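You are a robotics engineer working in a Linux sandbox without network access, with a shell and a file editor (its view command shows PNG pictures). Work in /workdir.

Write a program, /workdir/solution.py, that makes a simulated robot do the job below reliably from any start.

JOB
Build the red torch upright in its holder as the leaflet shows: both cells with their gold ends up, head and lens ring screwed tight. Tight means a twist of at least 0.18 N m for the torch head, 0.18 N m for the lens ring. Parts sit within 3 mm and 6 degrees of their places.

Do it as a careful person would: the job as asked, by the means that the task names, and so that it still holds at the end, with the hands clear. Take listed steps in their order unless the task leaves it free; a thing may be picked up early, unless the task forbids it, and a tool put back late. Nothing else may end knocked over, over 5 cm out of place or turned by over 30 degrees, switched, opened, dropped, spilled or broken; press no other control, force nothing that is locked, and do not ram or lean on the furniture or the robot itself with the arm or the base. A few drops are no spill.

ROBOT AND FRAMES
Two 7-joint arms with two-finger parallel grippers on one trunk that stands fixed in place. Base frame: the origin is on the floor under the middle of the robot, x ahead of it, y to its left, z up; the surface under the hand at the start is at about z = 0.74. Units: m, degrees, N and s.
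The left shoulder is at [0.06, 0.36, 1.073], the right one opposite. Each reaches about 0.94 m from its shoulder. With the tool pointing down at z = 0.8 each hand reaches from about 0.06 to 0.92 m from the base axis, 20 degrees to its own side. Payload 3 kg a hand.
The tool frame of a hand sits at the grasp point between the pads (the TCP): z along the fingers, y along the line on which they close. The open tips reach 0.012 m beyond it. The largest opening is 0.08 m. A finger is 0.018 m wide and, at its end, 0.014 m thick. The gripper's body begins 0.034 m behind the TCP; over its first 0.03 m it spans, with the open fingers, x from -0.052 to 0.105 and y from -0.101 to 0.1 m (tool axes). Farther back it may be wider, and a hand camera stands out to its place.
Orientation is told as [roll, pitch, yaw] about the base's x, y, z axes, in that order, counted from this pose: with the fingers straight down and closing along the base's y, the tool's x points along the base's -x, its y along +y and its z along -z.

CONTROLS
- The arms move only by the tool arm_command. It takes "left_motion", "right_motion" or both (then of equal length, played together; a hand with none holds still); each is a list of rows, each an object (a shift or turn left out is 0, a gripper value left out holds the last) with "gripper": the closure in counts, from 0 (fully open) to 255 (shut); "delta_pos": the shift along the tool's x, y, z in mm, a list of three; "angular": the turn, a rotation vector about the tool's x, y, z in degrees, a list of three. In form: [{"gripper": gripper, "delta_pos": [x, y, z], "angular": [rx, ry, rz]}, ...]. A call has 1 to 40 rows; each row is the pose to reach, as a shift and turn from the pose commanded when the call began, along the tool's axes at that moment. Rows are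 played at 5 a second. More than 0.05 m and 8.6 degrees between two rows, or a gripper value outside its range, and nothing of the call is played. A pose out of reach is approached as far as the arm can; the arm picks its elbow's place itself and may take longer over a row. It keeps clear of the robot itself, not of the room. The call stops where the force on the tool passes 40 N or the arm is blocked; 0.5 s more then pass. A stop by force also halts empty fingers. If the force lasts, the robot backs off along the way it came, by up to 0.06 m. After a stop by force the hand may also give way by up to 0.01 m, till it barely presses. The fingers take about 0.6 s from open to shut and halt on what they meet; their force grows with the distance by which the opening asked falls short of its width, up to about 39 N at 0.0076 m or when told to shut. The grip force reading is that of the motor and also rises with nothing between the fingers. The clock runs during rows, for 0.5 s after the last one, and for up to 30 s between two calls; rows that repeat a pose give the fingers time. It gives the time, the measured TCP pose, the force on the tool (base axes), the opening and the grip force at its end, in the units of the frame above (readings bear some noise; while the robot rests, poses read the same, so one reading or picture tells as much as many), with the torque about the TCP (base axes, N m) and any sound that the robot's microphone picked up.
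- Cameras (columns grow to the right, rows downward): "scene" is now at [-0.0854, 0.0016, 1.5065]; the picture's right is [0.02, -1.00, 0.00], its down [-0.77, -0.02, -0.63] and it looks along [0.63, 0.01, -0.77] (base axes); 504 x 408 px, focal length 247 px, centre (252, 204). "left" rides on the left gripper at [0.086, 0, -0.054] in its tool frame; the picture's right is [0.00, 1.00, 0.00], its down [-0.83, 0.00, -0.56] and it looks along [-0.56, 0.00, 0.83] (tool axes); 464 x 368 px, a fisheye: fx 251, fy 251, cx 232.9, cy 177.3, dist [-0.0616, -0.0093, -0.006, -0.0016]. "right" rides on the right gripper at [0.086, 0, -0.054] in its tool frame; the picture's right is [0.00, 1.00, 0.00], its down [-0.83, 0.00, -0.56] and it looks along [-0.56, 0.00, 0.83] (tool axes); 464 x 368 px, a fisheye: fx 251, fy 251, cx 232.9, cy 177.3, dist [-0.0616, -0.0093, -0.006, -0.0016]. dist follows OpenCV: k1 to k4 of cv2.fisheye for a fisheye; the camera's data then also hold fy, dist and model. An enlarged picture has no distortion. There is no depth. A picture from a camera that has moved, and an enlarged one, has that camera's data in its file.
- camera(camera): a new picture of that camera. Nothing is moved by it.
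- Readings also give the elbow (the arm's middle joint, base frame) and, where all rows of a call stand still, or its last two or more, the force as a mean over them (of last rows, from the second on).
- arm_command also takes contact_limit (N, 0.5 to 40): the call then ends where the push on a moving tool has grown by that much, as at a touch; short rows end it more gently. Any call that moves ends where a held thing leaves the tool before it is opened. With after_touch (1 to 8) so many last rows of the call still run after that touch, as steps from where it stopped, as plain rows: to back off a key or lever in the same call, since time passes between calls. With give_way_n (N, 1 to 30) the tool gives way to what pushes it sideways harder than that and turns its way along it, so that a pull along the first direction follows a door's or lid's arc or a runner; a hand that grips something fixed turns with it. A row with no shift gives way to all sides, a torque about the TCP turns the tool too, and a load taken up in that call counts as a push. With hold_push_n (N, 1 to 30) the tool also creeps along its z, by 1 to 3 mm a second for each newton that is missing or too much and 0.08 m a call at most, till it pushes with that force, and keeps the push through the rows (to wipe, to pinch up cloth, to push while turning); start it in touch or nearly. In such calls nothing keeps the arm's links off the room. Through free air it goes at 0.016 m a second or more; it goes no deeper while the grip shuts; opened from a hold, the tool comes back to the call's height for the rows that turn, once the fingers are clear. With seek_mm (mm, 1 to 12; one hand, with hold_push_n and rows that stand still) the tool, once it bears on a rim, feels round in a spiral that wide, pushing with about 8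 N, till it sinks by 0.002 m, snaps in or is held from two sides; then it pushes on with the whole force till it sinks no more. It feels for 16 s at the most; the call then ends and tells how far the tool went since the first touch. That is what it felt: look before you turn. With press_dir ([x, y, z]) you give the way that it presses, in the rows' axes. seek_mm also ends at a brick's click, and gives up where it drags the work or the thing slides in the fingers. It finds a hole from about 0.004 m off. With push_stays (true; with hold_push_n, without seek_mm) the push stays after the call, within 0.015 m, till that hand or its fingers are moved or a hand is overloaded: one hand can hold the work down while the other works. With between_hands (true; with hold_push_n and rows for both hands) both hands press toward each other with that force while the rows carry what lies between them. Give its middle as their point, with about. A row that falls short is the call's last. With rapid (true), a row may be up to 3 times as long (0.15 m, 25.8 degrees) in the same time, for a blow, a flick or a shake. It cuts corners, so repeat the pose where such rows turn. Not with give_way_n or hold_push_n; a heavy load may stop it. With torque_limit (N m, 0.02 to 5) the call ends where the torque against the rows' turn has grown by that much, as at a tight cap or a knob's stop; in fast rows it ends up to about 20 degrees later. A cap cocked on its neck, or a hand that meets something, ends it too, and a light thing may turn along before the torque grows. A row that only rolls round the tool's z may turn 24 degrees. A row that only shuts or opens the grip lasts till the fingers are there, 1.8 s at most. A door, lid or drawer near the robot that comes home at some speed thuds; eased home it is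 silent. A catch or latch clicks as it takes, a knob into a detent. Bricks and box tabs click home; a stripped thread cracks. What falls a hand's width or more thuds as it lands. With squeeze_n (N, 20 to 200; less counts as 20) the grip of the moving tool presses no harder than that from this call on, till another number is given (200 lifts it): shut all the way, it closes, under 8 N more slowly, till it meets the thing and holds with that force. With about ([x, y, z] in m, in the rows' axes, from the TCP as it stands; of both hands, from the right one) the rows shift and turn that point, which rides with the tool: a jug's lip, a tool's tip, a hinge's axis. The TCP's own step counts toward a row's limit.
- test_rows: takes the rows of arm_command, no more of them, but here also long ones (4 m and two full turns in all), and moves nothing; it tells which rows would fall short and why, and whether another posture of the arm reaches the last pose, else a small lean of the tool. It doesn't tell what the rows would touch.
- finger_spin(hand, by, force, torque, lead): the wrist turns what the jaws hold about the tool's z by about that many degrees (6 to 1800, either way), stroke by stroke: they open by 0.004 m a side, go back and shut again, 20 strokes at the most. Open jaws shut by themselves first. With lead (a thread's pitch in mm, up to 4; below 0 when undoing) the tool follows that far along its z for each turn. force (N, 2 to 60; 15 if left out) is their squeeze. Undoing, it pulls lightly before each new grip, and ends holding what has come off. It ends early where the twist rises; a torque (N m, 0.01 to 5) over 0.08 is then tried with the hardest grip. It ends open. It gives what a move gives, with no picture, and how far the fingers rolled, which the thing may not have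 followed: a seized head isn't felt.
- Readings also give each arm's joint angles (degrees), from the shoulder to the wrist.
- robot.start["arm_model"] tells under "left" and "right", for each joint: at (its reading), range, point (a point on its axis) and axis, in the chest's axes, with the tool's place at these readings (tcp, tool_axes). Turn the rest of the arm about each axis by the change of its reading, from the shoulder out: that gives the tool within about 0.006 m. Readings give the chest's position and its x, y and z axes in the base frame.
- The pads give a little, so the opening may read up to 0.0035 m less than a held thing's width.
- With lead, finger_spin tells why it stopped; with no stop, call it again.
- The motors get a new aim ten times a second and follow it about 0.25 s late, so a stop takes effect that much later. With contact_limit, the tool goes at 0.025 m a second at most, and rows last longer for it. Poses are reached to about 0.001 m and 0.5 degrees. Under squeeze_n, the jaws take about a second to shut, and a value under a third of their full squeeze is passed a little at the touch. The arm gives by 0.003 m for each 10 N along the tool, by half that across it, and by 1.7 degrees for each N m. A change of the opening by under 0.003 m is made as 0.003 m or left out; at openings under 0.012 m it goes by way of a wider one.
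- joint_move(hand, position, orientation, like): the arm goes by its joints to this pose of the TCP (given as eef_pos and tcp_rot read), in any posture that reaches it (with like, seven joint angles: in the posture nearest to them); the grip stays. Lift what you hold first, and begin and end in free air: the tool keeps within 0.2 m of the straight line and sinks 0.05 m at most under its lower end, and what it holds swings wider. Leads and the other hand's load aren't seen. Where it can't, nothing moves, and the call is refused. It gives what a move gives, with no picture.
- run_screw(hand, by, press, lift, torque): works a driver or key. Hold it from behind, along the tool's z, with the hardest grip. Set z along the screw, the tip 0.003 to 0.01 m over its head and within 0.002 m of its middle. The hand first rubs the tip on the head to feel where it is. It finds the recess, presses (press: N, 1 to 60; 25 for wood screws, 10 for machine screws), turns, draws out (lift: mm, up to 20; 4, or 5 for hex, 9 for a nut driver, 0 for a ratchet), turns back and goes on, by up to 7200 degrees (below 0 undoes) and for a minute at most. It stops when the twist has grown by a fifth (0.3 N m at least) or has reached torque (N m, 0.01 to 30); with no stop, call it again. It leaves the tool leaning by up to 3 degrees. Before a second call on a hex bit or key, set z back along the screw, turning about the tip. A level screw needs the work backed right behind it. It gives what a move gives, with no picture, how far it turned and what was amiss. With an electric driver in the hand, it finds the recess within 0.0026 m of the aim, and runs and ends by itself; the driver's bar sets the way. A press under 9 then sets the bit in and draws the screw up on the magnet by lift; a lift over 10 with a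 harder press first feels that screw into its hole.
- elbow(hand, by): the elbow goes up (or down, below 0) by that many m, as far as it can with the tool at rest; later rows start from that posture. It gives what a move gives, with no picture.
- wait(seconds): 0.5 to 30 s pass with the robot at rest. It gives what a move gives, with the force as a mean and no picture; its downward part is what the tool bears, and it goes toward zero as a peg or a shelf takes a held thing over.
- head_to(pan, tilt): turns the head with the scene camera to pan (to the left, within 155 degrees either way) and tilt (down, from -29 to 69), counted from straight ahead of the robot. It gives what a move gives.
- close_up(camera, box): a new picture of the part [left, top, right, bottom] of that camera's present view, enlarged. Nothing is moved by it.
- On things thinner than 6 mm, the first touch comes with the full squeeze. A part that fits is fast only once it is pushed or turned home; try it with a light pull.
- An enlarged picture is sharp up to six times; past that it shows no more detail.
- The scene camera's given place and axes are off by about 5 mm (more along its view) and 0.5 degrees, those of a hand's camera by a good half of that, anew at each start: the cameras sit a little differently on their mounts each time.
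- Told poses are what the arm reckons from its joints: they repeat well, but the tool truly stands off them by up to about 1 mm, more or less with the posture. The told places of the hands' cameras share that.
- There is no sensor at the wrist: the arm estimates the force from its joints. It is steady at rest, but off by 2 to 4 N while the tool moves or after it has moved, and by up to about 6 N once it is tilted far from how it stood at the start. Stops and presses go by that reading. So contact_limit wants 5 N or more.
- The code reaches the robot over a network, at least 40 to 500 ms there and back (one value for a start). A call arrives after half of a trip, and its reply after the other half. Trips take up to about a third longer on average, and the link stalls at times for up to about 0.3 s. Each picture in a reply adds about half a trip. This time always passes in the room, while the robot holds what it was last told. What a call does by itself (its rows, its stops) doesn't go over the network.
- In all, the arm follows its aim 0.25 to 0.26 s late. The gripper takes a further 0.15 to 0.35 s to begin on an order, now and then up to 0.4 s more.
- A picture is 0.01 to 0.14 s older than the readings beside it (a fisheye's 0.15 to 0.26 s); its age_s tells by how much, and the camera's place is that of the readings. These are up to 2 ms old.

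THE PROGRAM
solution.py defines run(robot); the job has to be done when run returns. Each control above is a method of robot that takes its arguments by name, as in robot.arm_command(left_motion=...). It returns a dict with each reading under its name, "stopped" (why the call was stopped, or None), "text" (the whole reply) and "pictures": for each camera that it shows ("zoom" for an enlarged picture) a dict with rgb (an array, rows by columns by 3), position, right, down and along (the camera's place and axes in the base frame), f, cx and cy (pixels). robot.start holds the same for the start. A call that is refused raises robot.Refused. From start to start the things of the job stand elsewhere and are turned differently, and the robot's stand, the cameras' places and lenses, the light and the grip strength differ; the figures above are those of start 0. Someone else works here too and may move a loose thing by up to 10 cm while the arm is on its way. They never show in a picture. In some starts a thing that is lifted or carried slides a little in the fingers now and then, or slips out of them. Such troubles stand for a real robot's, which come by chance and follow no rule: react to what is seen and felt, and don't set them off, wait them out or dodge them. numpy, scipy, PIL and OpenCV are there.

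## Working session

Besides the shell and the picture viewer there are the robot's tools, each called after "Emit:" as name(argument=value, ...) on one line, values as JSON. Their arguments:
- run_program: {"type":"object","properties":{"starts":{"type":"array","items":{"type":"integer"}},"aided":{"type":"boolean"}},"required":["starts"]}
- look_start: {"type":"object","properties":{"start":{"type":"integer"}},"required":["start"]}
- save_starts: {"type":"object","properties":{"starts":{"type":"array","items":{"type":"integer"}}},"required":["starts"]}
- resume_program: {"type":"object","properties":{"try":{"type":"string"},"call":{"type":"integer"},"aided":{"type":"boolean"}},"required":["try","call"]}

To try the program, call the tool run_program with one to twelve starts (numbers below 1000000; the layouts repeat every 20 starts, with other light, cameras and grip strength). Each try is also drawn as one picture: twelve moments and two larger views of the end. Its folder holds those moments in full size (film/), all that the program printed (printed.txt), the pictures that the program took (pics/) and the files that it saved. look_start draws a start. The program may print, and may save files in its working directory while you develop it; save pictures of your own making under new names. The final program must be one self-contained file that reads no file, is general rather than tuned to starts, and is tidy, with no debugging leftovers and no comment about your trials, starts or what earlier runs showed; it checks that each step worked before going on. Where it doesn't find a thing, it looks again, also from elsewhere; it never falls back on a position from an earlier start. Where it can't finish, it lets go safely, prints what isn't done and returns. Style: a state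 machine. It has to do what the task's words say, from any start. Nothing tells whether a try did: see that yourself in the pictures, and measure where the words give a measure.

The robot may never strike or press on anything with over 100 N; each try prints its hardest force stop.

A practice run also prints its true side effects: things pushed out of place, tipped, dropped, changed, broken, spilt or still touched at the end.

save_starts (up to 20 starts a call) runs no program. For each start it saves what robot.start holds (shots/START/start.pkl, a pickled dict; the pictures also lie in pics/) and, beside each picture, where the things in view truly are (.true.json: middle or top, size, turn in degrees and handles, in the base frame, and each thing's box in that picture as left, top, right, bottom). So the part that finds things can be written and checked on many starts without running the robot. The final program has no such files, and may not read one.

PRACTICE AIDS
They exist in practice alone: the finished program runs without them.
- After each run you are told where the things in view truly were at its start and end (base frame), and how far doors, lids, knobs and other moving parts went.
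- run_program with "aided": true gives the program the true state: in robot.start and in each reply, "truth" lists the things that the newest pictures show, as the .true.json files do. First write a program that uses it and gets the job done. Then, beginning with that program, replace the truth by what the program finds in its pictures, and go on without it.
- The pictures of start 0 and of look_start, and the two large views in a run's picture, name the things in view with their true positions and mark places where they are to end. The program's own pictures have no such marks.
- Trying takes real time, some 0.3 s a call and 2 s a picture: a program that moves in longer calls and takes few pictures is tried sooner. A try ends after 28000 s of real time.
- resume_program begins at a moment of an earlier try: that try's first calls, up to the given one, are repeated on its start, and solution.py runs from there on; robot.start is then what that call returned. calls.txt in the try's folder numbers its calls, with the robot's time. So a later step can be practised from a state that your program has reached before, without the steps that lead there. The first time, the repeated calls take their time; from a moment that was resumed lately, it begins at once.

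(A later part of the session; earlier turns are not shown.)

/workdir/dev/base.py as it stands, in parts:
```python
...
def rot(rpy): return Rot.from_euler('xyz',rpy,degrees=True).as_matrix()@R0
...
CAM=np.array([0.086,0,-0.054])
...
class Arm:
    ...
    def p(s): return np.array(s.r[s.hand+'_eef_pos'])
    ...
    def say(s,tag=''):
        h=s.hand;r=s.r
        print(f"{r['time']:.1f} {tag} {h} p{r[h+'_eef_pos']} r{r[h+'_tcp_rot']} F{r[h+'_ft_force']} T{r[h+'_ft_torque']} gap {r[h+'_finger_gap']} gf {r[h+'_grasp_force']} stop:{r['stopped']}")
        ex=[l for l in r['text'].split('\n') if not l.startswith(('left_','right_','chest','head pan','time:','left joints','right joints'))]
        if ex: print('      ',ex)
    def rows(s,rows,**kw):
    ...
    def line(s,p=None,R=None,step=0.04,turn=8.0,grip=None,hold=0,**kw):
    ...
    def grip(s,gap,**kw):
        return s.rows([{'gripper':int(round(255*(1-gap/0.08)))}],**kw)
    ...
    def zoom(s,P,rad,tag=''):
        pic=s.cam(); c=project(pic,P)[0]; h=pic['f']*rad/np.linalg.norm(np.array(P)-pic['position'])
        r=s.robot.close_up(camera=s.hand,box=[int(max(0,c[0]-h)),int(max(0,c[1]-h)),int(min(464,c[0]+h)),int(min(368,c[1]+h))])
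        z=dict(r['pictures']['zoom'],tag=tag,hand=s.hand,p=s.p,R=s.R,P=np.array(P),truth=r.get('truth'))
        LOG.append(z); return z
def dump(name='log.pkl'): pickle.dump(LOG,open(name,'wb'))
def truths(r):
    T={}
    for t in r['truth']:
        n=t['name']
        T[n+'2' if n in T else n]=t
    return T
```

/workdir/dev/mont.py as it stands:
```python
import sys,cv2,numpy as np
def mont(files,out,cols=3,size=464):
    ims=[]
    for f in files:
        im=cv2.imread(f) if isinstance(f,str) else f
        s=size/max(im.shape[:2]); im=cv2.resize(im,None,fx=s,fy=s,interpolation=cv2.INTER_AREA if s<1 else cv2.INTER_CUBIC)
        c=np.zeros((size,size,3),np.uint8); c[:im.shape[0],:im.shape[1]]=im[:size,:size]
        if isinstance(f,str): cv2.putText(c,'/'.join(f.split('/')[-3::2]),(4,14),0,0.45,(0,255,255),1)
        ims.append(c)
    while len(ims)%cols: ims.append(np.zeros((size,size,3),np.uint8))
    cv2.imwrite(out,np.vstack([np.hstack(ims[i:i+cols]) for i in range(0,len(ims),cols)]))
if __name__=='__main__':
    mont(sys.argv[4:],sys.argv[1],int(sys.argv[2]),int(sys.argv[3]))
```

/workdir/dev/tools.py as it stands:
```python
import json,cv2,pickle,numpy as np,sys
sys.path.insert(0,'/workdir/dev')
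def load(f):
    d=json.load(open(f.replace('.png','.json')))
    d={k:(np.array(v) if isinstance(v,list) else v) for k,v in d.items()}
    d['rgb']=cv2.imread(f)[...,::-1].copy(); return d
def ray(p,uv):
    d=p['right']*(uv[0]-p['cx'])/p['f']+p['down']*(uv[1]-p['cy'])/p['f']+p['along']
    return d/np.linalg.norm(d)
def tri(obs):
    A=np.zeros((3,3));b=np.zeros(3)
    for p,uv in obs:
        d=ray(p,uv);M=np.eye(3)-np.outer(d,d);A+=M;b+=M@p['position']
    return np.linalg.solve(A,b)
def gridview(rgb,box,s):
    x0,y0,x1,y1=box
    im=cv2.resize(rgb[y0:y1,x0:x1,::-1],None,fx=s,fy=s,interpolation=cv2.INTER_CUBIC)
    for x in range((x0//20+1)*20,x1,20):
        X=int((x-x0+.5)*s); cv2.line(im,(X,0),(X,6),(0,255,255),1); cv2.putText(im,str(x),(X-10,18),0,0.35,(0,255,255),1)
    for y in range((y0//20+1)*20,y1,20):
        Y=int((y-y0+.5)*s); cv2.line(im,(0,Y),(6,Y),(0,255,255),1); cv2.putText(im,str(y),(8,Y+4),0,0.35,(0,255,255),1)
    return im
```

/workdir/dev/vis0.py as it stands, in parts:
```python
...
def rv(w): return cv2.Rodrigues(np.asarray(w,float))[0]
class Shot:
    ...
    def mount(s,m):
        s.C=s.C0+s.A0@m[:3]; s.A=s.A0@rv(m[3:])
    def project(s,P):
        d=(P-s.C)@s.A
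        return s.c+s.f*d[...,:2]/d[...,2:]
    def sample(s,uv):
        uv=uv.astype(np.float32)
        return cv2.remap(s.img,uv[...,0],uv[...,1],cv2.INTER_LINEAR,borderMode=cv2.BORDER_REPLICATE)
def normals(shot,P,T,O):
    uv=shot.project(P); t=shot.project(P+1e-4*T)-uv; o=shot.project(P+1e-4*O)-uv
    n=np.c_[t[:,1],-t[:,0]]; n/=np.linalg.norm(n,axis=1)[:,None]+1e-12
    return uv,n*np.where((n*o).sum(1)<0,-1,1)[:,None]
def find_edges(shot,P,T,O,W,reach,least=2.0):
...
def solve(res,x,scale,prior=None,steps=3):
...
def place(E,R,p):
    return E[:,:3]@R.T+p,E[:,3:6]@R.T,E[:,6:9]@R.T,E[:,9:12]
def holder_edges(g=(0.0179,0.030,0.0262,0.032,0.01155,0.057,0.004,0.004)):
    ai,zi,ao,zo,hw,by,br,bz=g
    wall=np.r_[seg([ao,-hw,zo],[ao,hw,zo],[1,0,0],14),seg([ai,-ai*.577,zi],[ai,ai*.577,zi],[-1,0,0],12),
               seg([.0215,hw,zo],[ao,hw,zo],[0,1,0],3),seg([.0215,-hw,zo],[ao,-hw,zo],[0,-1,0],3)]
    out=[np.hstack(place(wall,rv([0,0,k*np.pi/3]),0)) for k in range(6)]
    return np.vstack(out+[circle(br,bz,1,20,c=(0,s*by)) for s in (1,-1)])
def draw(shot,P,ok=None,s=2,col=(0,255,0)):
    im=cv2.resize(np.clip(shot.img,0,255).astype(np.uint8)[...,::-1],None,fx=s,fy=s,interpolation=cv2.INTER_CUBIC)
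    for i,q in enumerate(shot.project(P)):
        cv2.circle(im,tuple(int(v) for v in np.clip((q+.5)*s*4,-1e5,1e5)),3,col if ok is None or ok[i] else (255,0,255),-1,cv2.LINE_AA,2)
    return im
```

```bash
cd /workdir && cat > dev/cal0.py <<'EOF'
import sys; sys.path.insert(0,'/workdir/dev')
from tools import *
from vis0 import *
from mont import mont
np.set_printoptions(precision=4,suppress=True,linewidth=200)
L=pickle.load(open('runs/005_start8/log.pkl','rb'))
G0=np.array((0.0179,0.030,0.0262,0.032,0.01155,0.057,0.004,0.004))
def init(shot,E,p0):
    g=np.arange(-.008,.0081,.0007); best=(-1,0)
    P,T,O,W=place(E,np.eye(3),p0); uv,n=normals(shot,P,T,O)
    D=np.array([[x,y,0] for x in g for y in g])
    UV=shot.project(P[None]+D[:,None])
    v=((shot.sample(UV-2*n)-shot.sample(UV+2*n))*W).sum(-1)
    return p0+D[np.clip(v,-20,30).mean(1).argmax()]
for hand in ('right','left'):
  for hyp in ('cam','tcp'):
    Z=[z for z in L if z['hand']==hand]
    if hyp=='tcp':
        Z=[dict(z,position=z['p']+z['R']@np.array([.086,0,-.054])) for z in Z]
    S=[Shot(z) for z in Z]; E=holder_edges()
    obs=[]
    for s in S:
        x=np.r_[init(s,E,np.array([.6787,-.072,.74])),0,0,0]
        for reach in (6,4,3,2):
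            q,n,ok=find_edges(s,*place(E,rv(x[3:]),x[:3]),reach)
            x,H=solve(lambda x:((s.project(place(E,rv(x[3:]),x[:3])[0])-q)*n).sum(1)[ok],x,reach/4)
        obs.append((q,n,ok))
        if hyp=='cam': print(x[:3],np.degrees(x[3:]),ok.mean())
    if hand=='right' and hyp=='cam': mont([draw(s,place(E,np.eye(3),x[:3])[0]) for s in S[-1:]],'view/a.png',1,900)
    def res(x,per=False):
        P=place(holder_edges(x[10:]),rv([0,0,x[3]]),x[:3])[0]; r=[]
        for s,(q,n,ok) in zip(S,obs):
            s.mount(x[4:10]); r.append(((s.project(P)-q)*n).sum(1)[ok])
        return r if per else np.concatenate(r)
    x=np.r_[.6787,-.072,.74,0,np.zeros(6),G0]
    for sc in (5,2,1): x,H=solve(res,x,sc,steps=4)
    print(hand,hyp,'H',x[:4],'mount',x[4:7]*1000,np.degrees(x[7:10]),'G',x[10:]*1000)
    print('  med abs res',[round(float(np.median(abs(r))),2) for r in res(x,True)])
    E=holder_edges(x[10:])
    for s,(q,n,ok) in zip(S,obs):
        s.mount(x[4:10]); y,_=solve(lambda y:((s.project(place(E,rv([0,0,x[3]]),y)[0])-q)*n).sum(1)[ok],x[:3],.7)
        print('  ',np.round((y-x[:3])*1000,2),end='')
    print()
EOF
python3 dev/cal0.py
```

```text
[ 0.6804 -0.0723  0.7401] [-0.4114 -0.1135 -0.0539] 0.9396551724137931
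[ 0.6805 -0.0719  0.7389] [ 0.4341  0.2534 -0.1383] 0.9612068965517241
[ 0.6807 -0.0724  0.7406] [-0.2459  0.1427 -0.0589] 0.9353448275862069
[ 0.6803 -0.0722  0.7397] [-0.0147 -0.217   0.0654] 0.9396551724137931
[ 0.6801 -0.0714  0.7403] [-0.0315 -0.3596  0.1342] 0.9439655172413793
[ 0.6797 -0.0717  0.7395] [-0.3695  0.332  -0.161 ] 0.9525862068965517
[ 0.6787 -0.0727  0.7411] [-0.8372  0.8319 -0.2903] 0.9181034482758621
[ 0.6803 -0.0719  0.7401] [ 0.0868  0.0207 -0.0229] 0.9310344827586207
[ 0.6798 -0.0723  0.7399] [ 0.1799 -0.1698  0.187 ] 0.9612068965517241
[ 0.6799 -0.0722  0.7404] [-0.2806  0.0835 -0.0191] 0.9568965517241379
[ 0.6793 -0.0725  0.7406] [-0.3164  1.1885 -0.1484] 0.9353448275862069
[ 0.6798 -0.0722  0.7403] [0.1616 0.3169 0.0415] 0.9353448275862069
right cam H [ 0.6804 -0.0718 -5.3762  0.0004] mount [ 0.6889  1.7237 -1.2748] [ 0.0016 -0.0456 -0.0733] G [  17.7678 6149.0753   26.1297 6151.0721   11.6197   57.0741    4.6265 6123.4146]
  med abs res [0.91, 0.37, 0.32, 0.12, 0.19, 0.2, 0.18, 0.6, 0.59, 0.09, 0.33, 0.08]
   [0.31 0.06 0.47]   [-0.06 -0.02 -0.53]   [0.02 0.03 0.33]   [ 0.04 -0.01 -0.21]   [0.06 0.12 0.21]   [-0.09 -0.02 -0.03]   [-0.01 -0.07  0.06]   [0.05 0.3  0.04]   [-0.3   0.03 -0.08]   [ 0.04  0.07 -0.11]   [ 0.14 -0.15 -0.04]   [ 0.01 -0.02 -0.04]
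right tcp H [   0.6805   -0.0707 -158.3523    0.0007] mount [ 0.2128  1.8248 -2.4516] [ 0.0491  0.0693 -0.0475] G [    17.8963 159123.7341     26.3085 159125.7729     11.6899     57.4315      4.6436 159097.9761]
  med abs res [1.73, 0.16, 1.23, 1.57, 0.2, 0.1, 0.48, 0.39, 1.08, 2.88, 0.23, 0.75]
   [0.81 0.2  0.05]   [ 0.    0.18 -0.67]   [-0.02  0.27  0.79]   [0.01 0.73 0.13]   [0.1  0.05 0.05]   [-0.01 -0.05 -0.22]   [-0.11 -0.22  0.4 ]   [-0.07  0.15 -0.08]   [-0.39 -0.36  0.77]   [-0.06  1.47 -0.05]   [ 0.01 -0.05  0.42]   [-0.22 -0.03 -0.5 ]
[ 0.6789 -0.0723  0.7389] [-0.3797  0.4054 -0.0101] 0.9353448275862069
[ 0.6822 -0.0709  0.739 ] [-0.0837  0.189   0.1035] 0.9482758620689655
[ 0.6822 -0.0709  0.7392] [-0.2055 -0.0125 -0.0071] 0.9482758620689655
[ 0.6791 -0.072   0.7393] [-0.02    0.0935  0.1502] 0.9482758620689655
[ 0.6773 -0.0693  0.7392] [-0.1786  0.0299  0.1142] 0.9612068965517241
[ 0.6771 -0.0693  0.7384] [-0.2441  0.1803 -0.0411] 0.9568965517241379
[ 0.6778 -0.0715  0.7397] [-0.3983  0.6183 -0.0318] 0.9310344827586207
[ 0.6794 -0.0721  0.7392] [-0.1107 -0.0137  0.0369] 0.9310344827586207
[ 0.6791 -0.0724  0.7392] [-0.2196 -0.0834  0.0845] 0.9568965517241379
[ 0.6788 -0.0717  0.7391] [-0.1064 -0.0724  0.064 ] 0.9568965517241379
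[ 0.6784 -0.0718  0.7393] [-0.4965  1.1028 -0.0781] 0.9482758620689655
[ 0.6793 -0.072   0.739 ] [-0.166  -0.3179  0.0929] 0.9396551724137931
left cam H [ 0.6799 -0.0695  4.7552  0.0017] mount [1.8663 0.4654 1.5317] [-0.0058  0.1411  0.0207] G [   17.7914 -3985.9744    26.0653 -3983.959     11.5744    57.0154     4.5599 -4011.5596]
  med abs res [0.15, 0.09, 0.17, 0.27, 0.16, 0.15, 0.09, 0.15, 0.05, 0.68, 0.76, 0.05]
   [ 0.07  0.06 -0.1 ]   [-0.03 -0.01  0.08]   [ 0.05  0.02 -0.21]   [ 0.09 -0.06  0.05]   [-0.02 -0.    0.18]   [-0.04  0.02 -0.11]   [-0.05  0.06  0.21]   [-0.01 -0.06  0.03]   [-0.01 -0.01 -0.  ]   [-0.4   0.02 -0.01]   [ 0.14  0.38 -0.31]   [-0.02 -0.    0.07]
left tcp H [ 0.6798 -0.0707 19.4277 -0.003 ] mount [ 1.0819  2.3474 -1.0668] [0.1825 0.2177 0.3114] G [    17.8342 -18655.7176     26.1279 -18653.6758     11.5966     57.1844      4.5673 -18681.6036]
  med abs res [0.47, 0.16, 0.92, 0.59, 0.12, 0.23, 0.24, 0.1, 0.15, 1.12, 0.39, 0.1]
   [-0.13  0.21  0.04]   [ 0.06 -0.03 -0.08]   [ 0.45  0.21 -0.09]   [ 0.05  0.27 -0.08]   [0.01 0.09 0.29]   [-0.   -0.14 -0.11]   [ 0.05 -0.17 -0.31]   [ 0.09  0.01 -0.13]   [ 0.08 -0.   -0.05]   [-0.39 -0.84  0.7 ]   [-0.22  0.03  0.02]   [-0.06  0.04  0.19]
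```

```bash
cd /workdir && cat dev/base.py > solution.py; cat >> solution.py <<'EOF'
def run(robot):
    T=truths(robot.start)
    L=Arm(robot,'left');Rr=Arm(robot,'right')
    H=np.array([0.680,-0.0705])
    def inhand(A,tag,rad,dz):
        A.zoom(A.p+[0,0,-dz],rad,tag)
    def pick(A,n,z,yaw,w,rad=0.04,dz=0.015):
        P=T[n]['centre']
        A.line([A.p[0],A.p[1],1.06]);A.line([P[0],P[1],1.06],rot([0,0,yaw]),grip=int(255*(1-min(.08,w+0.025)/.08)))
        A.line([P[0],P[1],z+0.06]);A.zoom(P,rad,n+' table')
        A.line([P[0],P[1],z],step=0.02)
        A.grip(0,squeeze_n=30);A.say('grip '+n)
        A.line([P[0],P[1],z+0.02],step=0.01)
        A.line([P[0],P[1],1.06]);inhand(A,n+' hand',rad,dz)
    def put(A,n,z0,z1,yaw,w,rad=0.05,dz=0.03):
        A.line([*H,1.06],rot([0,0,yaw]));A.line([*H,z0]);A.line([*H,z0]);A.say('above');inhand(A,n+' above',rad,dz)
        A.line([*H,z1],step=0.005,contact_limit=8);A.say('put '+n);inhand(A,n+' in',rad,dz)
    def leave(A,n,w,z):
        A.grip(w+0.012);A.say('open');A.line([*H,A.p[2]+0.04],step=0.02);A.zoom([*H,z],0.04,n+' done')
        print([t for t in truths(A.robot.wait(seconds=0.5)).values() if t['name'] in n and abs(t['centre'][1]-H[1])<.02])
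    pick(L,'torch barrel',0.862,-12,0.032,0.085,0.05)
    put(L,'torch barrel',0.862+0.032+0.02,0.865,12,0.032,0.09,0.07);leave(L,'torch barrel',.032,0.884)
    for n in ('round cell','round cell2'):
        pick(L,n,0.788,0,0.026)
        put(L,n,0.884+0.048+0.02,0.899,0,0.026);leave(L,n,.026,0.884)
    pick(L,'lamp insert',0.759,0,0.031,0.03,0.005)
    put(L,'lamp insert',0.884+0.019+0.025,0.885,0,0.031,0.04,0.02);leave(L,'lamp insert',.031,0.89)
    L.line([*H,1.06]);L.line([0.5,0.4,1.06])
    pick(Rr,'torch head',0.781,0,0.05)
    put(Rr,'torch head',0.884+0.041+0.035,0.90,0,0.05)
    dump()
EOF
```

```text
(no output)
```

Emit:
run_program(starts=[8], aided=true)

```text
start 8: the program ran to its end; ended at 156 s after 93 calls; force stops 0; side effects: ht head is still touched; picture: runs/006_start8/film.png
truly, at the start (base frame, m): torch barrel middle [0.513, 0.028, 0.808], turned 66.0 degrees; round cell middle [0.702, 0.096, 0.765], turned 33.0 degrees; round cell middle [0.688, 0.185, 0.765], turned 131.0 degrees; lamp insert middle [0.627, 0.051, 0.75], turned 59.0 degrees; mirror cup middle [0.715, -0.131, 0.758], turned 177.0 degrees; torch head middle [0.568, -0.045, 0.765], turned 92.0 degrees; lens ring middle [0.684, -0.321, 0.749], turned -175.0 degrees; lantern globe middle [0.59, -0.425, 0.782], turned -90.0 degrees; diffuser middle [0.58, -0.53, 0.775], turned -90.0 degrees; lantern hood middle [0.74, -0.46, 0.763], turned -90.0 degrees; thumb nut middle [0.55, -0.62, 0.748], turned -90.0 degrees
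truly, at the end (base frame, m): torch barrel middle [0.68, -0.07, 0.818], turned 90.0 degrees; round cell middle [0.68, -0.07, 0.803], turned 33.0 degrees; round cell middle [0.681, -0.07, 0.853], turned 133.0 degrees; lamp insert middle [0.61, -0.022, 0.75], turned 52.0 degrees; mirror cup middle [0.715, -0.131, 0.758], turned 177.0 degrees; torch head middle [0.681, -0.07, 0.906], turned 96.0 degrees; lens ring middle [0.684, -0.321, 0.749], turned -175.0 degrees; leaflet middle [0.976, -0.151, 0.873], turned -84.0 degrees; lantern globe middle [0.59, -0.425, 0.782], turned -90.0 degrees; lantern hood middle [0.74, -0.46, 0.763], turned -90.0 degrees
, 0.05], 'yaw': 33.0, 'tilt': 0, 'foot_top_z': [0.778, 0.828]}]
71.7 grip round cell2 left p[0.6879, 0.1855, 0.7878] r[-0.3, 0.0, -0.2] F[-1.3, -2.6, 1.2] T[0.25, -0.1, -0.15] gap 0.0252 gf 26.9 stop:None
82.1 above left p[0.6801, -0.0706, 0.9503] r[-0.1, -0.2, -0.2] F[-1.7, -0.9, 0.8] T[0.09, -0.35, 0.02] gap 0.0252 gf 26.7 stop:None
86.0 put round cell2 left p[0.6795, -0.0703, 0.8989] r[-0.1, -0.2, -0.2] F[-0.9, -1.3, -0.4] T[0.02, -0.18, 0.07] gap 0.0252 gf 26.6 stop:None
88.2 open left p[0.6796, -0.0703, 0.8992] r[-0.1, -0.3, -0.2] F[-0.9, -1.3, 0.2] T[0.02, -0.18, 0.08] gap 0.0384 gf 0.0 stop:None
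[{'name': 'round cell', 'centre': [0.68, -0.07, 0.803], 'size': [0.026, 0.026, 0.05], 'yaw': 33.0, 'tilt': 0, 'foot_top_z': [0.778, 0.828]}, {'name': 'round cell', 'centre': [0.68, -0.071, 0.853], 'size': [0.026, 0.026, 0.05], 'yaw': 132.0, 'tilt': 0, 'foot_top_z': [0.828, 0.878]}]
103.0 grip lamp insert left p[0.6265, 0.0508, 0.7593] r[0.1, -0.1, 0.2] F[-0.8, -0.6, 0.5] T[-0.01, -0.05, 0.0] gap 0.0296 gf 27.0 stop:None
112.7 above left p[0.68, -0.0703, 0.927] r[0.0, 0.3, 0.2] F[-0.5, -0.8, 0.6] T[0.05, -0.08, -0.04] gap 0.0 gf 30.3 stop:None
116.2 put lamp insert left p[0.6818, -0.0715, 0.8982] r[0.0, 0.3, 0.2] F[-0.7, -1.0, 2.3] T[-0.04, -0.04, 0.01] gap 0.0 gf 30.1 stop:stopped in row 9 (left hand): the force on the tool changed by as much as was asked; the commanded pose now lies on the row's line, as far along as the tool got
       ["stopped in row 9 (left hand): the force on the tool changed by as much as was asked; the commanded pose now lies on the row's line, as far along as the tool got"]
118.7 open left p[0.6811, -0.0704, 0.8982] r[0.0, 0.2, 0.2] F[-1.6, -0.8, 1.4] T[-0.06, -0.13, 0.05] gap 0.0432 gf 0.0 stop:None
[]
141.0 grip torch head right p[0.5676, -0.0446, 0.7814] r[0.0, 0.0, 0.0] F[-0.2, -0.2, 1.1] T[-0.02, 0.01, 0.04] gap 0.0493 gf 27.2 stop:None
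151.1 above right p[0.6801, -0.0712, 0.9599] r[0.0, 0.0, 0.0] F[-0.8, 0.4, -0.4] T[-0.06, -0.09, 0.2] gap 0.0493 gf 26.5 stop:None
154.7 put torch head right p[0.6802, -0.0705, 0.9218] r[0.0, -0.1, 0.0] F[0.1, 0.1, 1.5] T[0.02, -0.14, 0.32] gap 0.0493 gf 26.4 stop:stopped in row 10 (right hand): the force on the tool changed by as much as was asked; the commanded pose now lies on the row's line, as far along as the tool got
       ["stopped in row 10 (right hand): the force on the tool changed by as much as was asked; the commanded pose now lies on the row's line, as far along as the tool got"]
```

```bash
cd /workdir; cut -c1-230 runs/006*/printed.txt; Z=(runs/006_start8/pics/*zoom.png); python3 dev/mont.py view/a.png 5 380 ${Z[@]:0:10} ${Z[@]:15}; tail -3 runs/006*/calls.txt
```

```text
10.1 grip torch barrel left p[0.5128, 0.028, 0.862] r[0.0, 0.0, -11.9] F[-1.0, -1.2, 0.7] T[-0.08, -0.21, 0.03] gap 0.0323 gf 28.0 stop:None
19.6 above left p[0.6806, -0.0701, 0.9134] r[-0.1, -0.1, 11.9] F[-1.0, -0.6, 0.5] T[-0.08, -0.28, 0.01] gap 0.0323 gf 27.9 stop:None
23.3 put torch barrel left p[0.6805, -0.0703, 0.8759] r[-0.1, -0.2, 11.9] F[-0.6, -0.9, 0.5] T[0.05, -0.15, 0.02] gap 0.0323 gf 27.9 stop:stopped in row 10 (left hand): the force on the tool changed by as much as was asked; the co
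       ["stopped in row 10 (left hand): the force on the tool changed by as much as was asked; the commanded pose now lies on the row's line, as far along as the tool got"]
25.5 open left p[0.6804, -0.0704, 0.8759] r[-0.1, -0.3, 11.9] F[-0.8, -1.1, 0.5] T[0.0, -0.12, 0.02] gap 0.0442 gf 0.1 stop:None
[{'name': 'torch barrel', 'centre': [0.68, -0.07, 0.818], 'size': [0.04, 0.035, 0.136], 'yaw': 90.0, 'tilt': 0, 'foot_top_z': [0.75, 0.886]}]
40.4 grip round cell left p[0.7018, 0.0964, 0.7874] r[-0.2, 0.0, 0.1] F[-1.5, 0.4, 1.4] T[-0.06, -0.25, -0.03] gap 0.0252 gf 27.0 stop:None
50.1 above left p[0.6799, -0.0695, 0.9507] r[-0.2, 0.0, 0.1] F[-0.5, -1.1, 0.3] T[0.14, -0.11, -0.05] gap 0.0252 gf 27.0 stop:None
54.0 put round cell left p[0.6806, -0.0702, 0.899] r[-0.3, 0.0, 0.1] F[-1.0, -0.7, 0.2] T[0.01, -0.33, 0.03] gap 0.0252 gf 26.8 stop:None
56.4 open left p[0.6806, -0.0702, 0.899] r[0.3, 0.0, 0.1] F[-1.1, -0.4, 0.1] T[0.1, -0.25, 0.07] gap 0.0384 gf 0.0 stop:None
[{'name': 'round cell', 'centre': [0.68, -0.07, 0.803], 'size': [0.026, 0.026, 0.05], 'yaw': 33.0, 'tilt': 0, 'foot_top_z': [0.778, 0.828]}]
71.7 grip round cell2 left p[0.6879, 0.1855, 0.7878] r[-0.3, 0.0, -0.2] F[-1.3, -2.6, 1.2] T[0.25, -0.1, -0.15] gap 0.0252 gf 26.9 stop:None
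82.1 above left p[0.6801, -0.0706, 0.9503] r[-0.1, -0.2, -0.2] F[-1.7, -0.9, 0.8] T[0.09, -0.35, 0.02] gap 0.0252 gf 26.7 stop:None
86.0 put round cell2 left p[0.6795, -0.0703, 0.8989] r[-0.1, -0.2, -0.2] F[-0.9, -1.3, -0.4] T[0.02, -0.18, 0.07] gap 0.0252 gf 26.6 stop:None
88.2 open left p[0.6796, -0.0703, 0.8992] r[-0.1, -0.3, -0.2] F[-0.9, -1.3, 0.2] T[0.02, -0.18, 0.08] gap 0.0384 gf 0.0 stop:None
[{'name': 'round cell', 'centre': [0.68, -0.07, 0.803], 'size': [0.026, 0.026, 0.05], 'yaw': 33.0, 'tilt': 0, 'foot_top_z': [0.778, 0.828]}, {'name': 'round cell', 'centre': [0.68, -0.071, 0.853], 'size': [0.026, 0.026, 0.05], 'ya
103.0 grip lamp insert left p[0.6265, 0.0508, 0.7593] r[0.1, -0.1, 0.2] F[-0.8, -0.6, 0.5] T[-0.01, -0.05, 0.0] gap 0.0296 gf 27.0 stop:None
112.7 above left p[0.68, -0.0703, 0.927] r[0.0, 0.3, 0.2] F[-0.5, -0.8, 0.6] T[0.05, -0.08, -0.04] gap 0.0 gf 30.3 stop:None
116.2 put lamp insert left p[0.6818, -0.0715, 0.8982] r[0.0, 0.3, 0.2] F[-0.7, -1.0, 2.3] T[-0.04, -0.04, 0.01] gap 0.0 gf 30.1 stop:stopped in row 9 (left hand): the force on the tool changed by as much as was asked; the commande
       ["stopped in row 9 (left hand): the force on the tool changed by as much as was asked; the commanded pose now lies on the row's line, as far along as the tool got"]
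118.7 open left p[0.6811, -0.0704, 0.8982] r[0.0, 0.2, 0.2] F[-1.6, -0.8, 1.4] T[-0.06, -0.13, 0.05] gap 0.0432 gf 0.0 stop:None
[]
141.0 grip torch head right p[0.5676, -0.0446, 0.7814] r[0.0, 0.0, 0.0] F[-0.2, -0.2, 1.1] T[-0.02, 0.01, 0.04] gap 0.0493 gf 27.2 stop:None
151.1 above right p[0.6801, -0.0712, 0.9599] r[0.0, 0.0, 0.0] F[-0.8, 0.4, -0.4] T[-0.06, -0.09, 0.2] gap 0.0493 gf 26.5 stop:None
154.7 put torch head right p[0.6802, -0.0705, 0.9218] r[0.0, -0.1, 0.0] F[0.1, 0.1, 1.5] T[0.02, -0.14, 0.32] gap 0.0493 gf 26.4 stop:stopped in row 10 (right hand): the force on the tool changed by as much as was asked; the comma
       ["stopped in row 10 (right hand): the force on the tool changed by as much as was asked; the commanded pose now lies on the row's line, as far along as the tool got"]
91 151.5 s close_up
92 154.7 s arm_command
93 155.2 s close_up
```

View /workdir/view/a.png

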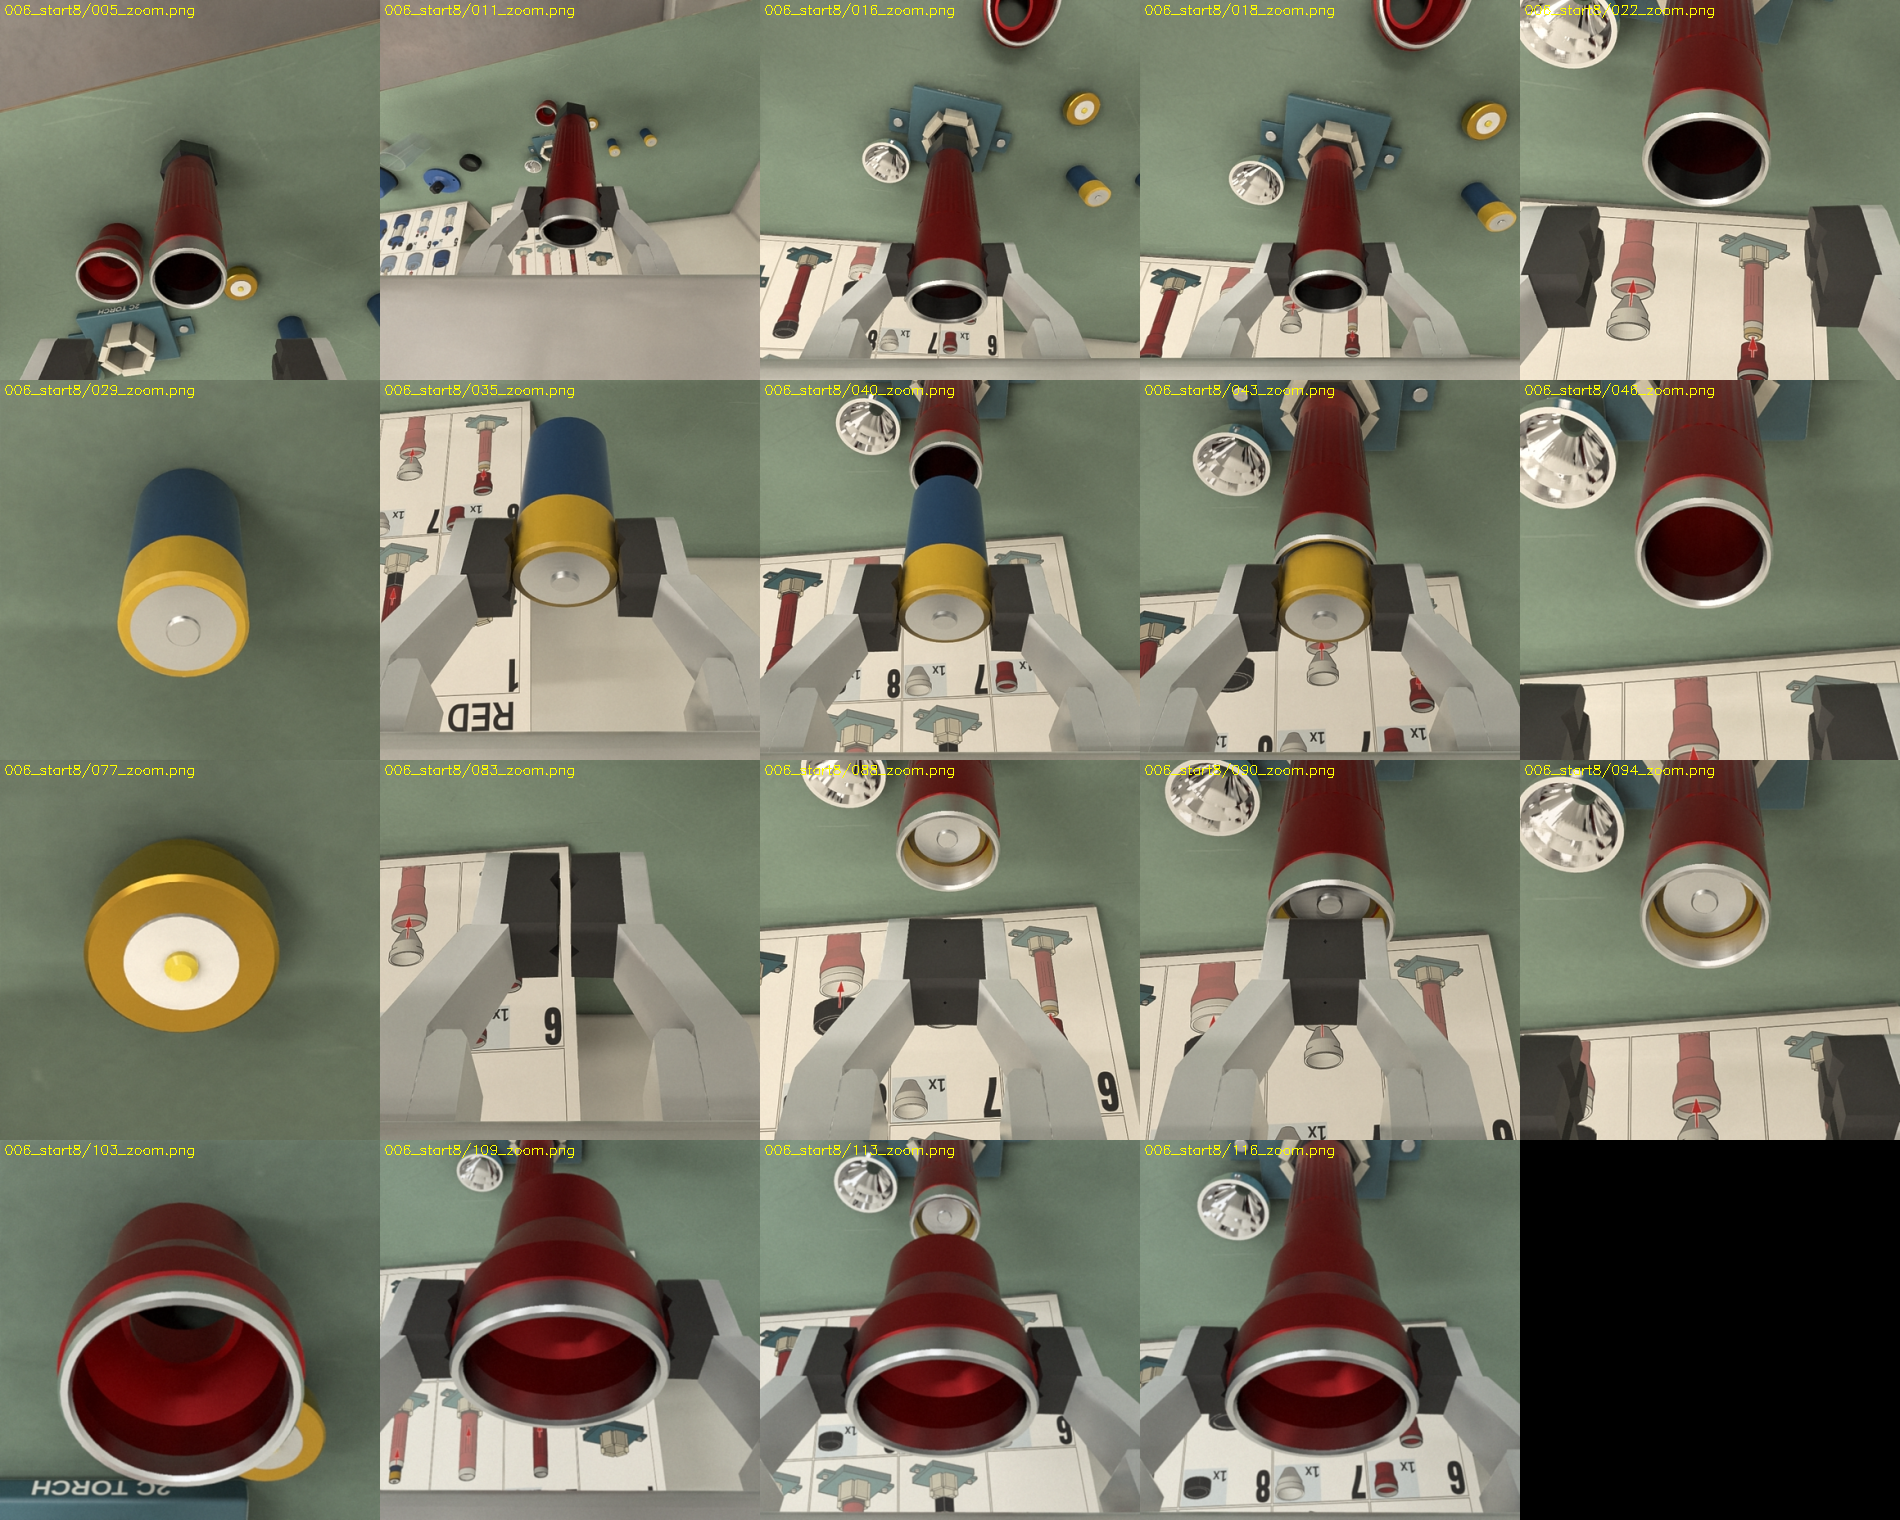

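```bash
cd /workdir && sed -n '52,66p' runs/006*/calls.txt; python3 - <<'EOF'
import re
s=open('dev/base.py').read()
s=s.replace('''stop:{r['stopped']}")''','''")''').replace("if ex: print('      ',ex)","if ex: print('      ',' | '.join(ex)[:330])")
open('dev/base.py','w').write(s)
EOF
cat > dev/exp1.py <<'EOF'
def run(robot):
    L=Arm(robot,'left');Rr=Arm(robot,'right')
    H=np.array([0.680,-0.0705])
    def T(): return truths(robot.camera(camera='scene'))
    def tell(n): 
        t=T().get(n); print('   TRUE',n,t and (t['centre'],t['yaw'],t['tilt'],t['foot_top_z']))
    def inhand(A,tag,rad,dz):
        A.zoom(A.p+[0,0,-dz],rad,tag)
    def pick(A,n,z,yaw,w,rad=0.04,dz=0.015,top=1.0):
      for k in range(3):
        A.line([A.p[0],A.p[1],1.06]);A.zoom([0.65,-0.05,0.75],0.3);P=(truths(A.r).get(n) or T()[n])['centre'];A.line([P[0],P[1],1.06],rot([0,0,yaw]),grip=int(255*(1-min(.08,w+0.025)/.08)))
        A.line([P[0],P[1],z+0.06]);A.zoom(P,rad,n+' table')
        A.line([P[0],P[1],z],step=0.02);A.say('down')
        A.grip(0,squeeze_n=30);A.say('grip '+n)
        A.line([P[0],P[1],z+0.02],step=0.01)
        A.line([P[0],P[1],top]);A.say('lifted');inhand(A,n+' hand',rad,dz)
        if A.r[A.hand+'_finger_gap']>w-.005 and not A.r['stopped']: return
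        A.grip(0.08);tell(n)
    def put(A,n,z0,z1,yaw,w,rad=0.05,dz=0.03):
        A.line([*H,A.p[2]],rot([0,0,yaw]));A.line([*H,z0]);A.line([*H,z0]);inhand(A,n+' above',rad,dz)
        A.line([*H,z1],step=0.005,contact_limit=8);A.say('put '+n);inhand(A,n+' in',rad,dz);tell(n)
    def leave(A,n,w,z):
        A.grip(w+0.012);A.line([*H,A.p[2]+0.04],step=0.02);A.zoom([*H,z],0.04,n+' done');tell(n)
    def spin(A,n,**kw):
        A.r=robot.finger_spin(hand=A.hand,**kw);A.say('spin');tell(n)
EOF
cat dev/base.py dev/exp1.py > solution.py; cat >> solution.py <<'EOF'
    pick(L,'lamp insert',0.759,0,0.031,0.03,0.005,top=0.94)
    put(L,'lamp insert',0.886+0.019+0.025,0.885,0,0.031,0.04,0.02);leave(L,'lamp insert',.031,0.89)
    L.line([*H,1.06]);L.line([0.5,0.4,1.06])
    pick(Rr,'torch head',0.781,0,0.05)
    put(Rr,'torch head',0.886+0.041+0.045,0.90,0,0.05)
    for k in range(4):
        spin(Rr,'torch head',by=360,torque=0.25,lead=1.5)
    dump()
EOF
```

```text
52 86.0 s arm_command
53 86.5 s close_up
54 88.2 s arm_command
55 89.8 s arm_command
56 90.3 s close_up
57 92.1 s wait
58 93.9 s arm_command
59 95.7 s arm_command
60 98.1 s arm_command
61 98.6 s close_up
62 100.5 s arm_command
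63 103.0 s arm_command
64 104.6 s arm_command
65 106.8 s arm_command
66 107.3 s close_up
```

Emit:
resume_program(try="006_start8", call=57, aided=true)

```text
start 8: the program ran to its end; ended at 287 s after 62 calls; force stops 0; side effects: none; picture: runs/007_start8/film.png
truly, at the start (base frame, m): torch barrel middle [0.513, 0.028, 0.808], turned 66.0 degrees; round cell middle [0.702, 0.096, 0.765], turned 33.0 degrees; round cell middle [0.688, 0.185, 0.765], turned 131.0 degrees; lamp insert middle [0.627, 0.051, 0.75], turned 59.0 degrees; mirror cup middle [0.715, -0.131, 0.758], turned 177.0 degrees; torch head middle [0.568, -0.045, 0.765], turned 92.0 degrees; lens ring middle [0.684, -0.321, 0.749], turned -175.0 degrees; lantern globe middle [0.59, -0.425, 0.782], turned -90.0 degrees; diffuser middle [0.58, -0.53, 0.775], turned -90.0 degrees; lantern hood middle [0.74, -0.46, 0.763], turned -90.0 degrees; thumb nut middle [0.55, -0.62, 0.748], turned -90.0 degrees
truly, at the end (base frame, m): torch barrel middle [0.68, -0.07, 0.818], turned 90.0 degrees; round cell middle [0.681, -0.071, 0.853], turned 132.0 degrees; lamp insert middle [0.68, -0.07, 0.889], turned 49.0 degrees; mirror cup middle [0.715, -0.131, 0.758], turned 177.0 degrees; torch head middle [0.68, -0.07, 0.901], turned 80.0 degrees; lens ring middle [0.684, -0.321, 0.749], turned -175.0 degrees; leaflet middle [0.976, -0.151, 0.873], turned -84.0 degrees; lantern globe middle [0.59, -0.425, 0.782], turned -90.0 degrees; lantern hood middle [0.74, -0.46, 0.763], turned -90.0 degrees
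5] r[-0.1, -0.1, 0.0] F[-1.8, -0.6, 1.2] T[0.02, -0.15, 0.16] gap 0.0558 gf 0.1 
125.5 grip lamp insert left p[0.6622, 0.1972, 0.7597] r[-0.1, -0.1, 0.0] F[-1.7, -0.5, 1.0] T[0.01, -0.18, 0.15] gap 0.0296 gf 26.2 
129.2 lifted left p[0.6611, 0.1972, 0.9396] r[-0.1, 0.0, 0.0] F[-0.8, -0.1, 0.7] T[-0.07, -0.16, 0.04] gap 0.0296 gf 27.3 
138.5 put lamp insert left p[0.6799, -0.0709, 0.898] r[0.0, -0.1, 0.0] F[-2.1, 0.4, 1.4] T[-0.02, -0.31, -0.03] gap 0.0296 gf 26.8 
       stopped in row 10 (left hand): the force on the tool changed by as much as was asked; the commanded pose now lies on the row's line, as far along as the tool got
   TRUE lamp insert ([0.68, -0.071, 0.889], 49.0, 0, [0.879, 0.899])
   TRUE lamp insert ([0.68, -0.07, 0.889], 49.0, 0, [0.879, 0.899])
159.6 down right p[0.5688, -0.0458, 0.7809] r[0.0, 0.0, 0.0] F[0.2, -0.3, -0.3] T[0.05, -0.21, 0.02] gap 0.0751 gf 0.1 
161.9 grip torch head right p[0.5686, -0.0459, 0.7809] r[0.0, 0.0, 0.0] F[0.1, -0.4, -0.2] T[0.08, -0.22, 0.02] gap 0.0493 gf 26.1 
165.6 lifted right p[0.5678, -0.0456, 1.0004] r[0.0, 0.1, -0.1] F[-0.7, 0.5, 0.2] T[-0.03, -0.01, 0.05] gap 0.0493 gf 26.0 
174.7 put torch head right p[0.6808, -0.0706, 0.9217] r[0.0, 0.0, 0.0] F[-1.7, -0.1, 1.8] T[-0.14, -0.26, 0.17] gap 0.0493 gf 26.4 
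       stopped in row 12 (right hand): the force on the tool changed by as much as was asked; the commanded pose now lies on the row's line, as far along as the tool got
   TRUE torch head ([0.681, -0.07, 0.906], 94.0, 0, [0.88, 0.932])
206.0 spin right p[0.6802, -0.0707, 0.9209] r[-0.4, 0.0, -0.4] F[0.3, 0.2, 0.4] T[-0.13, 0.0, 0.11] gap 0.0745 gf 0.0 
       fingers rolled: 360.0 | strokes: 3
   TRUE torch head ([0.68, -0.07, 0.904], 95.0, 0, [0.879, 0.93])
238.1 spin right p[0.6793, -0.0707, 0.9198] r[0.0, 0.1, 0.0] F[-0.8, -0.2, -0.4] T[0.12, -0.01, 0.08] gap 0.0745 gf 0.0 
       fingers rolled: 360.0 | strokes: 3
   TRUE torch head ([0.68, -0.07, 0.903], 95.0, 0, [0.877, 0.928])
269.9 spin right p[0.6793, -0.071, 0.9184] r[-0.4, -0.1, -0.4] F[-0.3, 1.0, 0.5] T[-0.1, 0.02, 0.13] gap 0.0745 gf 0.1 
       fingers rolled: 360.0 | strokes: 3
   TRUE torch head ([0.68, -0.07, 0.901], 96.0, 0, [0.876, 0.927])
285.9 spin right p[0.679, -0.0702, 0.9181] r[-0.2, -0.1, -22.1] F[-0.5, 0.9, -0.2] T[-0.03, 0.03, 0.08] gap 0.0748 gf 0.1 
       fingers rolled: 11.0 | strokes: 2 | stopped: the twist at the wrist rose to the torque asked for
   TRUE torch head ([0.68, -0.07, 0.901], 80.0, 0, [0.876, 0.927])
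```

```bash
cd /workdir; cut -c1-400 runs/007*/printed.txt
```

```text
102.7 down left p[0.6263, 0.0513, 0.7583] r[0.0, 0.0, 0.3] F[-0.4, -1.5, 0.5] T[0.03, -0.15, 0.18] gap 0.0564 gf 0.1 
105.1 grip lamp insert left p[0.6262, 0.0511, 0.7586] r[0.0, 0.0, 0.3] F[-0.4, -1.8, 0.1] T[0.08, -0.14, 0.19] gap 0.0296 gf 26.3 
109.0 lifted left p[0.6266, 0.0506, 0.9398] r[-0.1, 0.2, 0.3] F[-0.8, -0.3, 0.0] T[0.02, -0.25, 0.13] gap 0.0092 gf 0.1 
       heard: thud | stopped in row 5 (left hand): the held thing left the tool; the commanded pose is now the measured one
   TRUE lamp insert ([0.662, 0.197, 0.75], 49.0, 0, [0.74, 0.76])
123.2 down left p[0.6625, 0.197, 0.7595] r[-0.1, -0.1, 0.0] F[-1.8, -0.6, 1.2] T[0.02, -0.15, 0.16] gap 0.0558 gf 0.1 
125.5 grip lamp insert left p[0.6622, 0.1972, 0.7597] r[-0.1, -0.1, 0.0] F[-1.7, -0.5, 1.0] T[0.01, -0.18, 0.15] gap 0.0296 gf 26.2 
129.2 lifted left p[0.6611, 0.1972, 0.9396] r[-0.1, 0.0, 0.0] F[-0.8, -0.1, 0.7] T[-0.07, -0.16, 0.04] gap 0.0296 gf 27.3 
138.5 put lamp insert left p[0.6799, -0.0709, 0.898] r[0.0, -0.1, 0.0] F[-2.1, 0.4, 1.4] T[-0.02, -0.31, -0.03] gap 0.0296 gf 26.8 
       stopped in row 10 (left hand): the force on the tool changed by as much as was asked; the commanded pose now lies on the row's line, as far along as the tool got
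   TRUE lamp insert ([0.68, -0.071, 0.889], 49.0, 0, [0.879, 0.899])
   TRUE lamp insert ([0.68, -0.07, 0.889], 49.0, 0, [0.879, 0.899])
159.6 down right p[0.5688, -0.0458, 0.7809] r[0.0, 0.0, 0.0] F[0.2, -0.3, -0.3] T[0.05, -0.21, 0.02] gap 0.0751 gf 0.1 
161.9 grip torch head right p[0.5686, -0.0459, 0.7809] r[0.0, 0.0, 0.0] F[0.1, -0.4, -0.2] T[0.08, -0.22, 0.02] gap 0.0493 gf 26.1 
165.6 lifted right p[0.5678, -0.0456, 1.0004] r[0.0, 0.1, -0.1] F[-0.7, 0.5, 0.2] T[-0.03, -0.01, 0.05] gap 0.0493 gf 26.0 
174.7 put torch head right p[0.6808, -0.0706, 0.9217] r[0.0, 0.0, 0.0] F[-1.7, -0.1, 1.8] T[-0.14, -0.26, 0.17] gap 0.0493 gf 26.4 
       stopped in row 12 (right hand): the force on the tool changed by as much as was asked; the commanded pose now lies on the row's line, as far along as the tool got
   TRUE torch head ([0.681, -0.07, 0.906], 94.0, 0, [0.88, 0.932])
206.0 spin right p[0.6802, -0.0707, 0.9209] r[-0.4, 0.0, -0.4] F[0.3, 0.2, 0.4] T[-0.13, 0.0, 0.11] gap 0.0745 gf 0.0 
       fingers rolled: 360.0 | strokes: 3
   TRUE torch head ([0.68, -0.07, 0.904], 95.0, 0, [0.879, 0.93])
238.1 spin right p[0.6793, -0.0707, 0.9198] r[0.0, 0.1, 0.0] F[-0.8, -0.2, -0.4] T[0.12, -0.01, 0.08] gap 0.0745 gf 0.0 
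       fingers rolled: 360.0 | strokes: 3
   TRUE torch head ([0.68, -0.07, 0.903], 95.0, 0, [0.877, 0.928])
269.9 spin right p[0.6793, -0.071, 0.9184] r[-0.4, -0.1, -0.4] F[-0.3, 1.0, 0.5] T[-0.1, 0.02, 0.13] gap 0.0745 gf 0.1 
       fingers rolled: 360.0 | strokes: 3
   TRUE torch head ([0.68, -0.07, 0.901], 96.0, 0, [0.876, 0.927])
285.9 spin right p[0.679, -0.0702, 0.9181] r[-0.2, -0.1, -22.1] F[-0.5, 0.9, -0.2] T[-0.03, 0.03, 0.08] gap 0.0748 gf 0.1 
       fingers rolled: 11.0 | strokes: 2 | stopped: the twist at the wrist rose to the torque asked for
   TRUE torch head ([0.68, -0.07, 0.901], 80.0, 0, [0.876, 0.927])
```

```bash
cd /workdir && tail -2 runs/007*/calls.txt; cat dev/base.py dev/exp1.py > solution.py; cat >> solution.py <<'EOF'
    Rr.line([*H,0.96]);Rr.zoom([*H,0.91],0.05,'head done');Rr.line([*H,1.06])
    def side(Rr,tag,rad=0.04,dz=0.01):
        R=rot([0,-55.75,-90]);c=np.array([0.5,-0.03,Rr.p[2]-dz]);L.line(c-R@CAM,R);L.zoom(Rr.p-[0,0,dz],rad,tag)
    Rr.line([0.5,-0.25,1.0],rot([0,0,0]))
    R=rot([0,-55.75,-90]);c=np.array([0.5,0.2,1.12]);L.line(c-R@CAM,R);L.say()
    L.zoom([0.5,-0.25,1.14],0.2,'hand side')
    Rr.line(R=rot([0,0,90]));L.zoom([0.5,-0.25,1.14],0.2,'hand back')
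    # mirror cup, tool leaning away from the torch
    P=np.array([0.715,-0.131]);n='mirror cup'
    Rg=rot([0,-20,120])
    Rr.line([0.72,-0.2,1.06],rot([0,0,120]),grip=40);Rr.line([0.75,-0.19,0.9],Rg);Rr.say()
    g=np.array([*P,0.775]);Rr.line(g-Rg[:,2]*0.06,Rg,step=.02,contact_limit=8);Rr.say();Rr.zoom([*P,.76],0.04,n+' table')
    robot.close_up(camera='scene',box=[200,100,340,230])
    Rr.line(g,Rg,step=.01,contact_limit=8);Rr.say()
    Rr.grip(0,squeeze_n=20);Rr.say('grip')
    Rr.line(g-Rg[:,2]*0.1);Rr.line([0.75,-0.19,1.03]);Rr.say();inhand(Rr,n+' hand',0.04,0.015)
    Rr.line([0.5,-0.22,1.03],rot([0,-20,90]));side(Rr,n+' side');L.line([0.45,0.35,1.06])
    Rr.line([*H,1.03],rot([0,-20,0]));Rr.line([*H,0.98]);Rr.line([*H,0.98]);inhand(Rr,n+' above',0.05,0.03)
    Rr.line([*H,0.91],step=0.005,contact_limit=6);Rr.say('put');inhand(Rr,n+' in',0.05,0.02);tell(n)
    leave(Rr,n,0.047,0.92);Rr.line([*H,1.06],rot([0,0,0]))
    n='lens ring'
    pick(Rr,n,0.756,90,0.056,0.045,0.005,top=1.0)
    Rr.line([0.5,-0.22,1.03],rot([0,0,90]));side(Rr,n+' side');L.line([0.45,0.35,1.06])
    put(Rr,n,0.927+0.016+0.035,0.92,0,0.056)
    for k in range(4):
        spin(Rr,n,by=360,torque=0.25,lead=1.5)
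        if 'twist' in Rr.r['text']: break
    Rr.line([*H,0.98]);Rr.zoom([*H,0.92],0.05,'ring done')
    dump()
EOF
```

```text
118 285.9 s finger_spin
119 286.5 s camera
```

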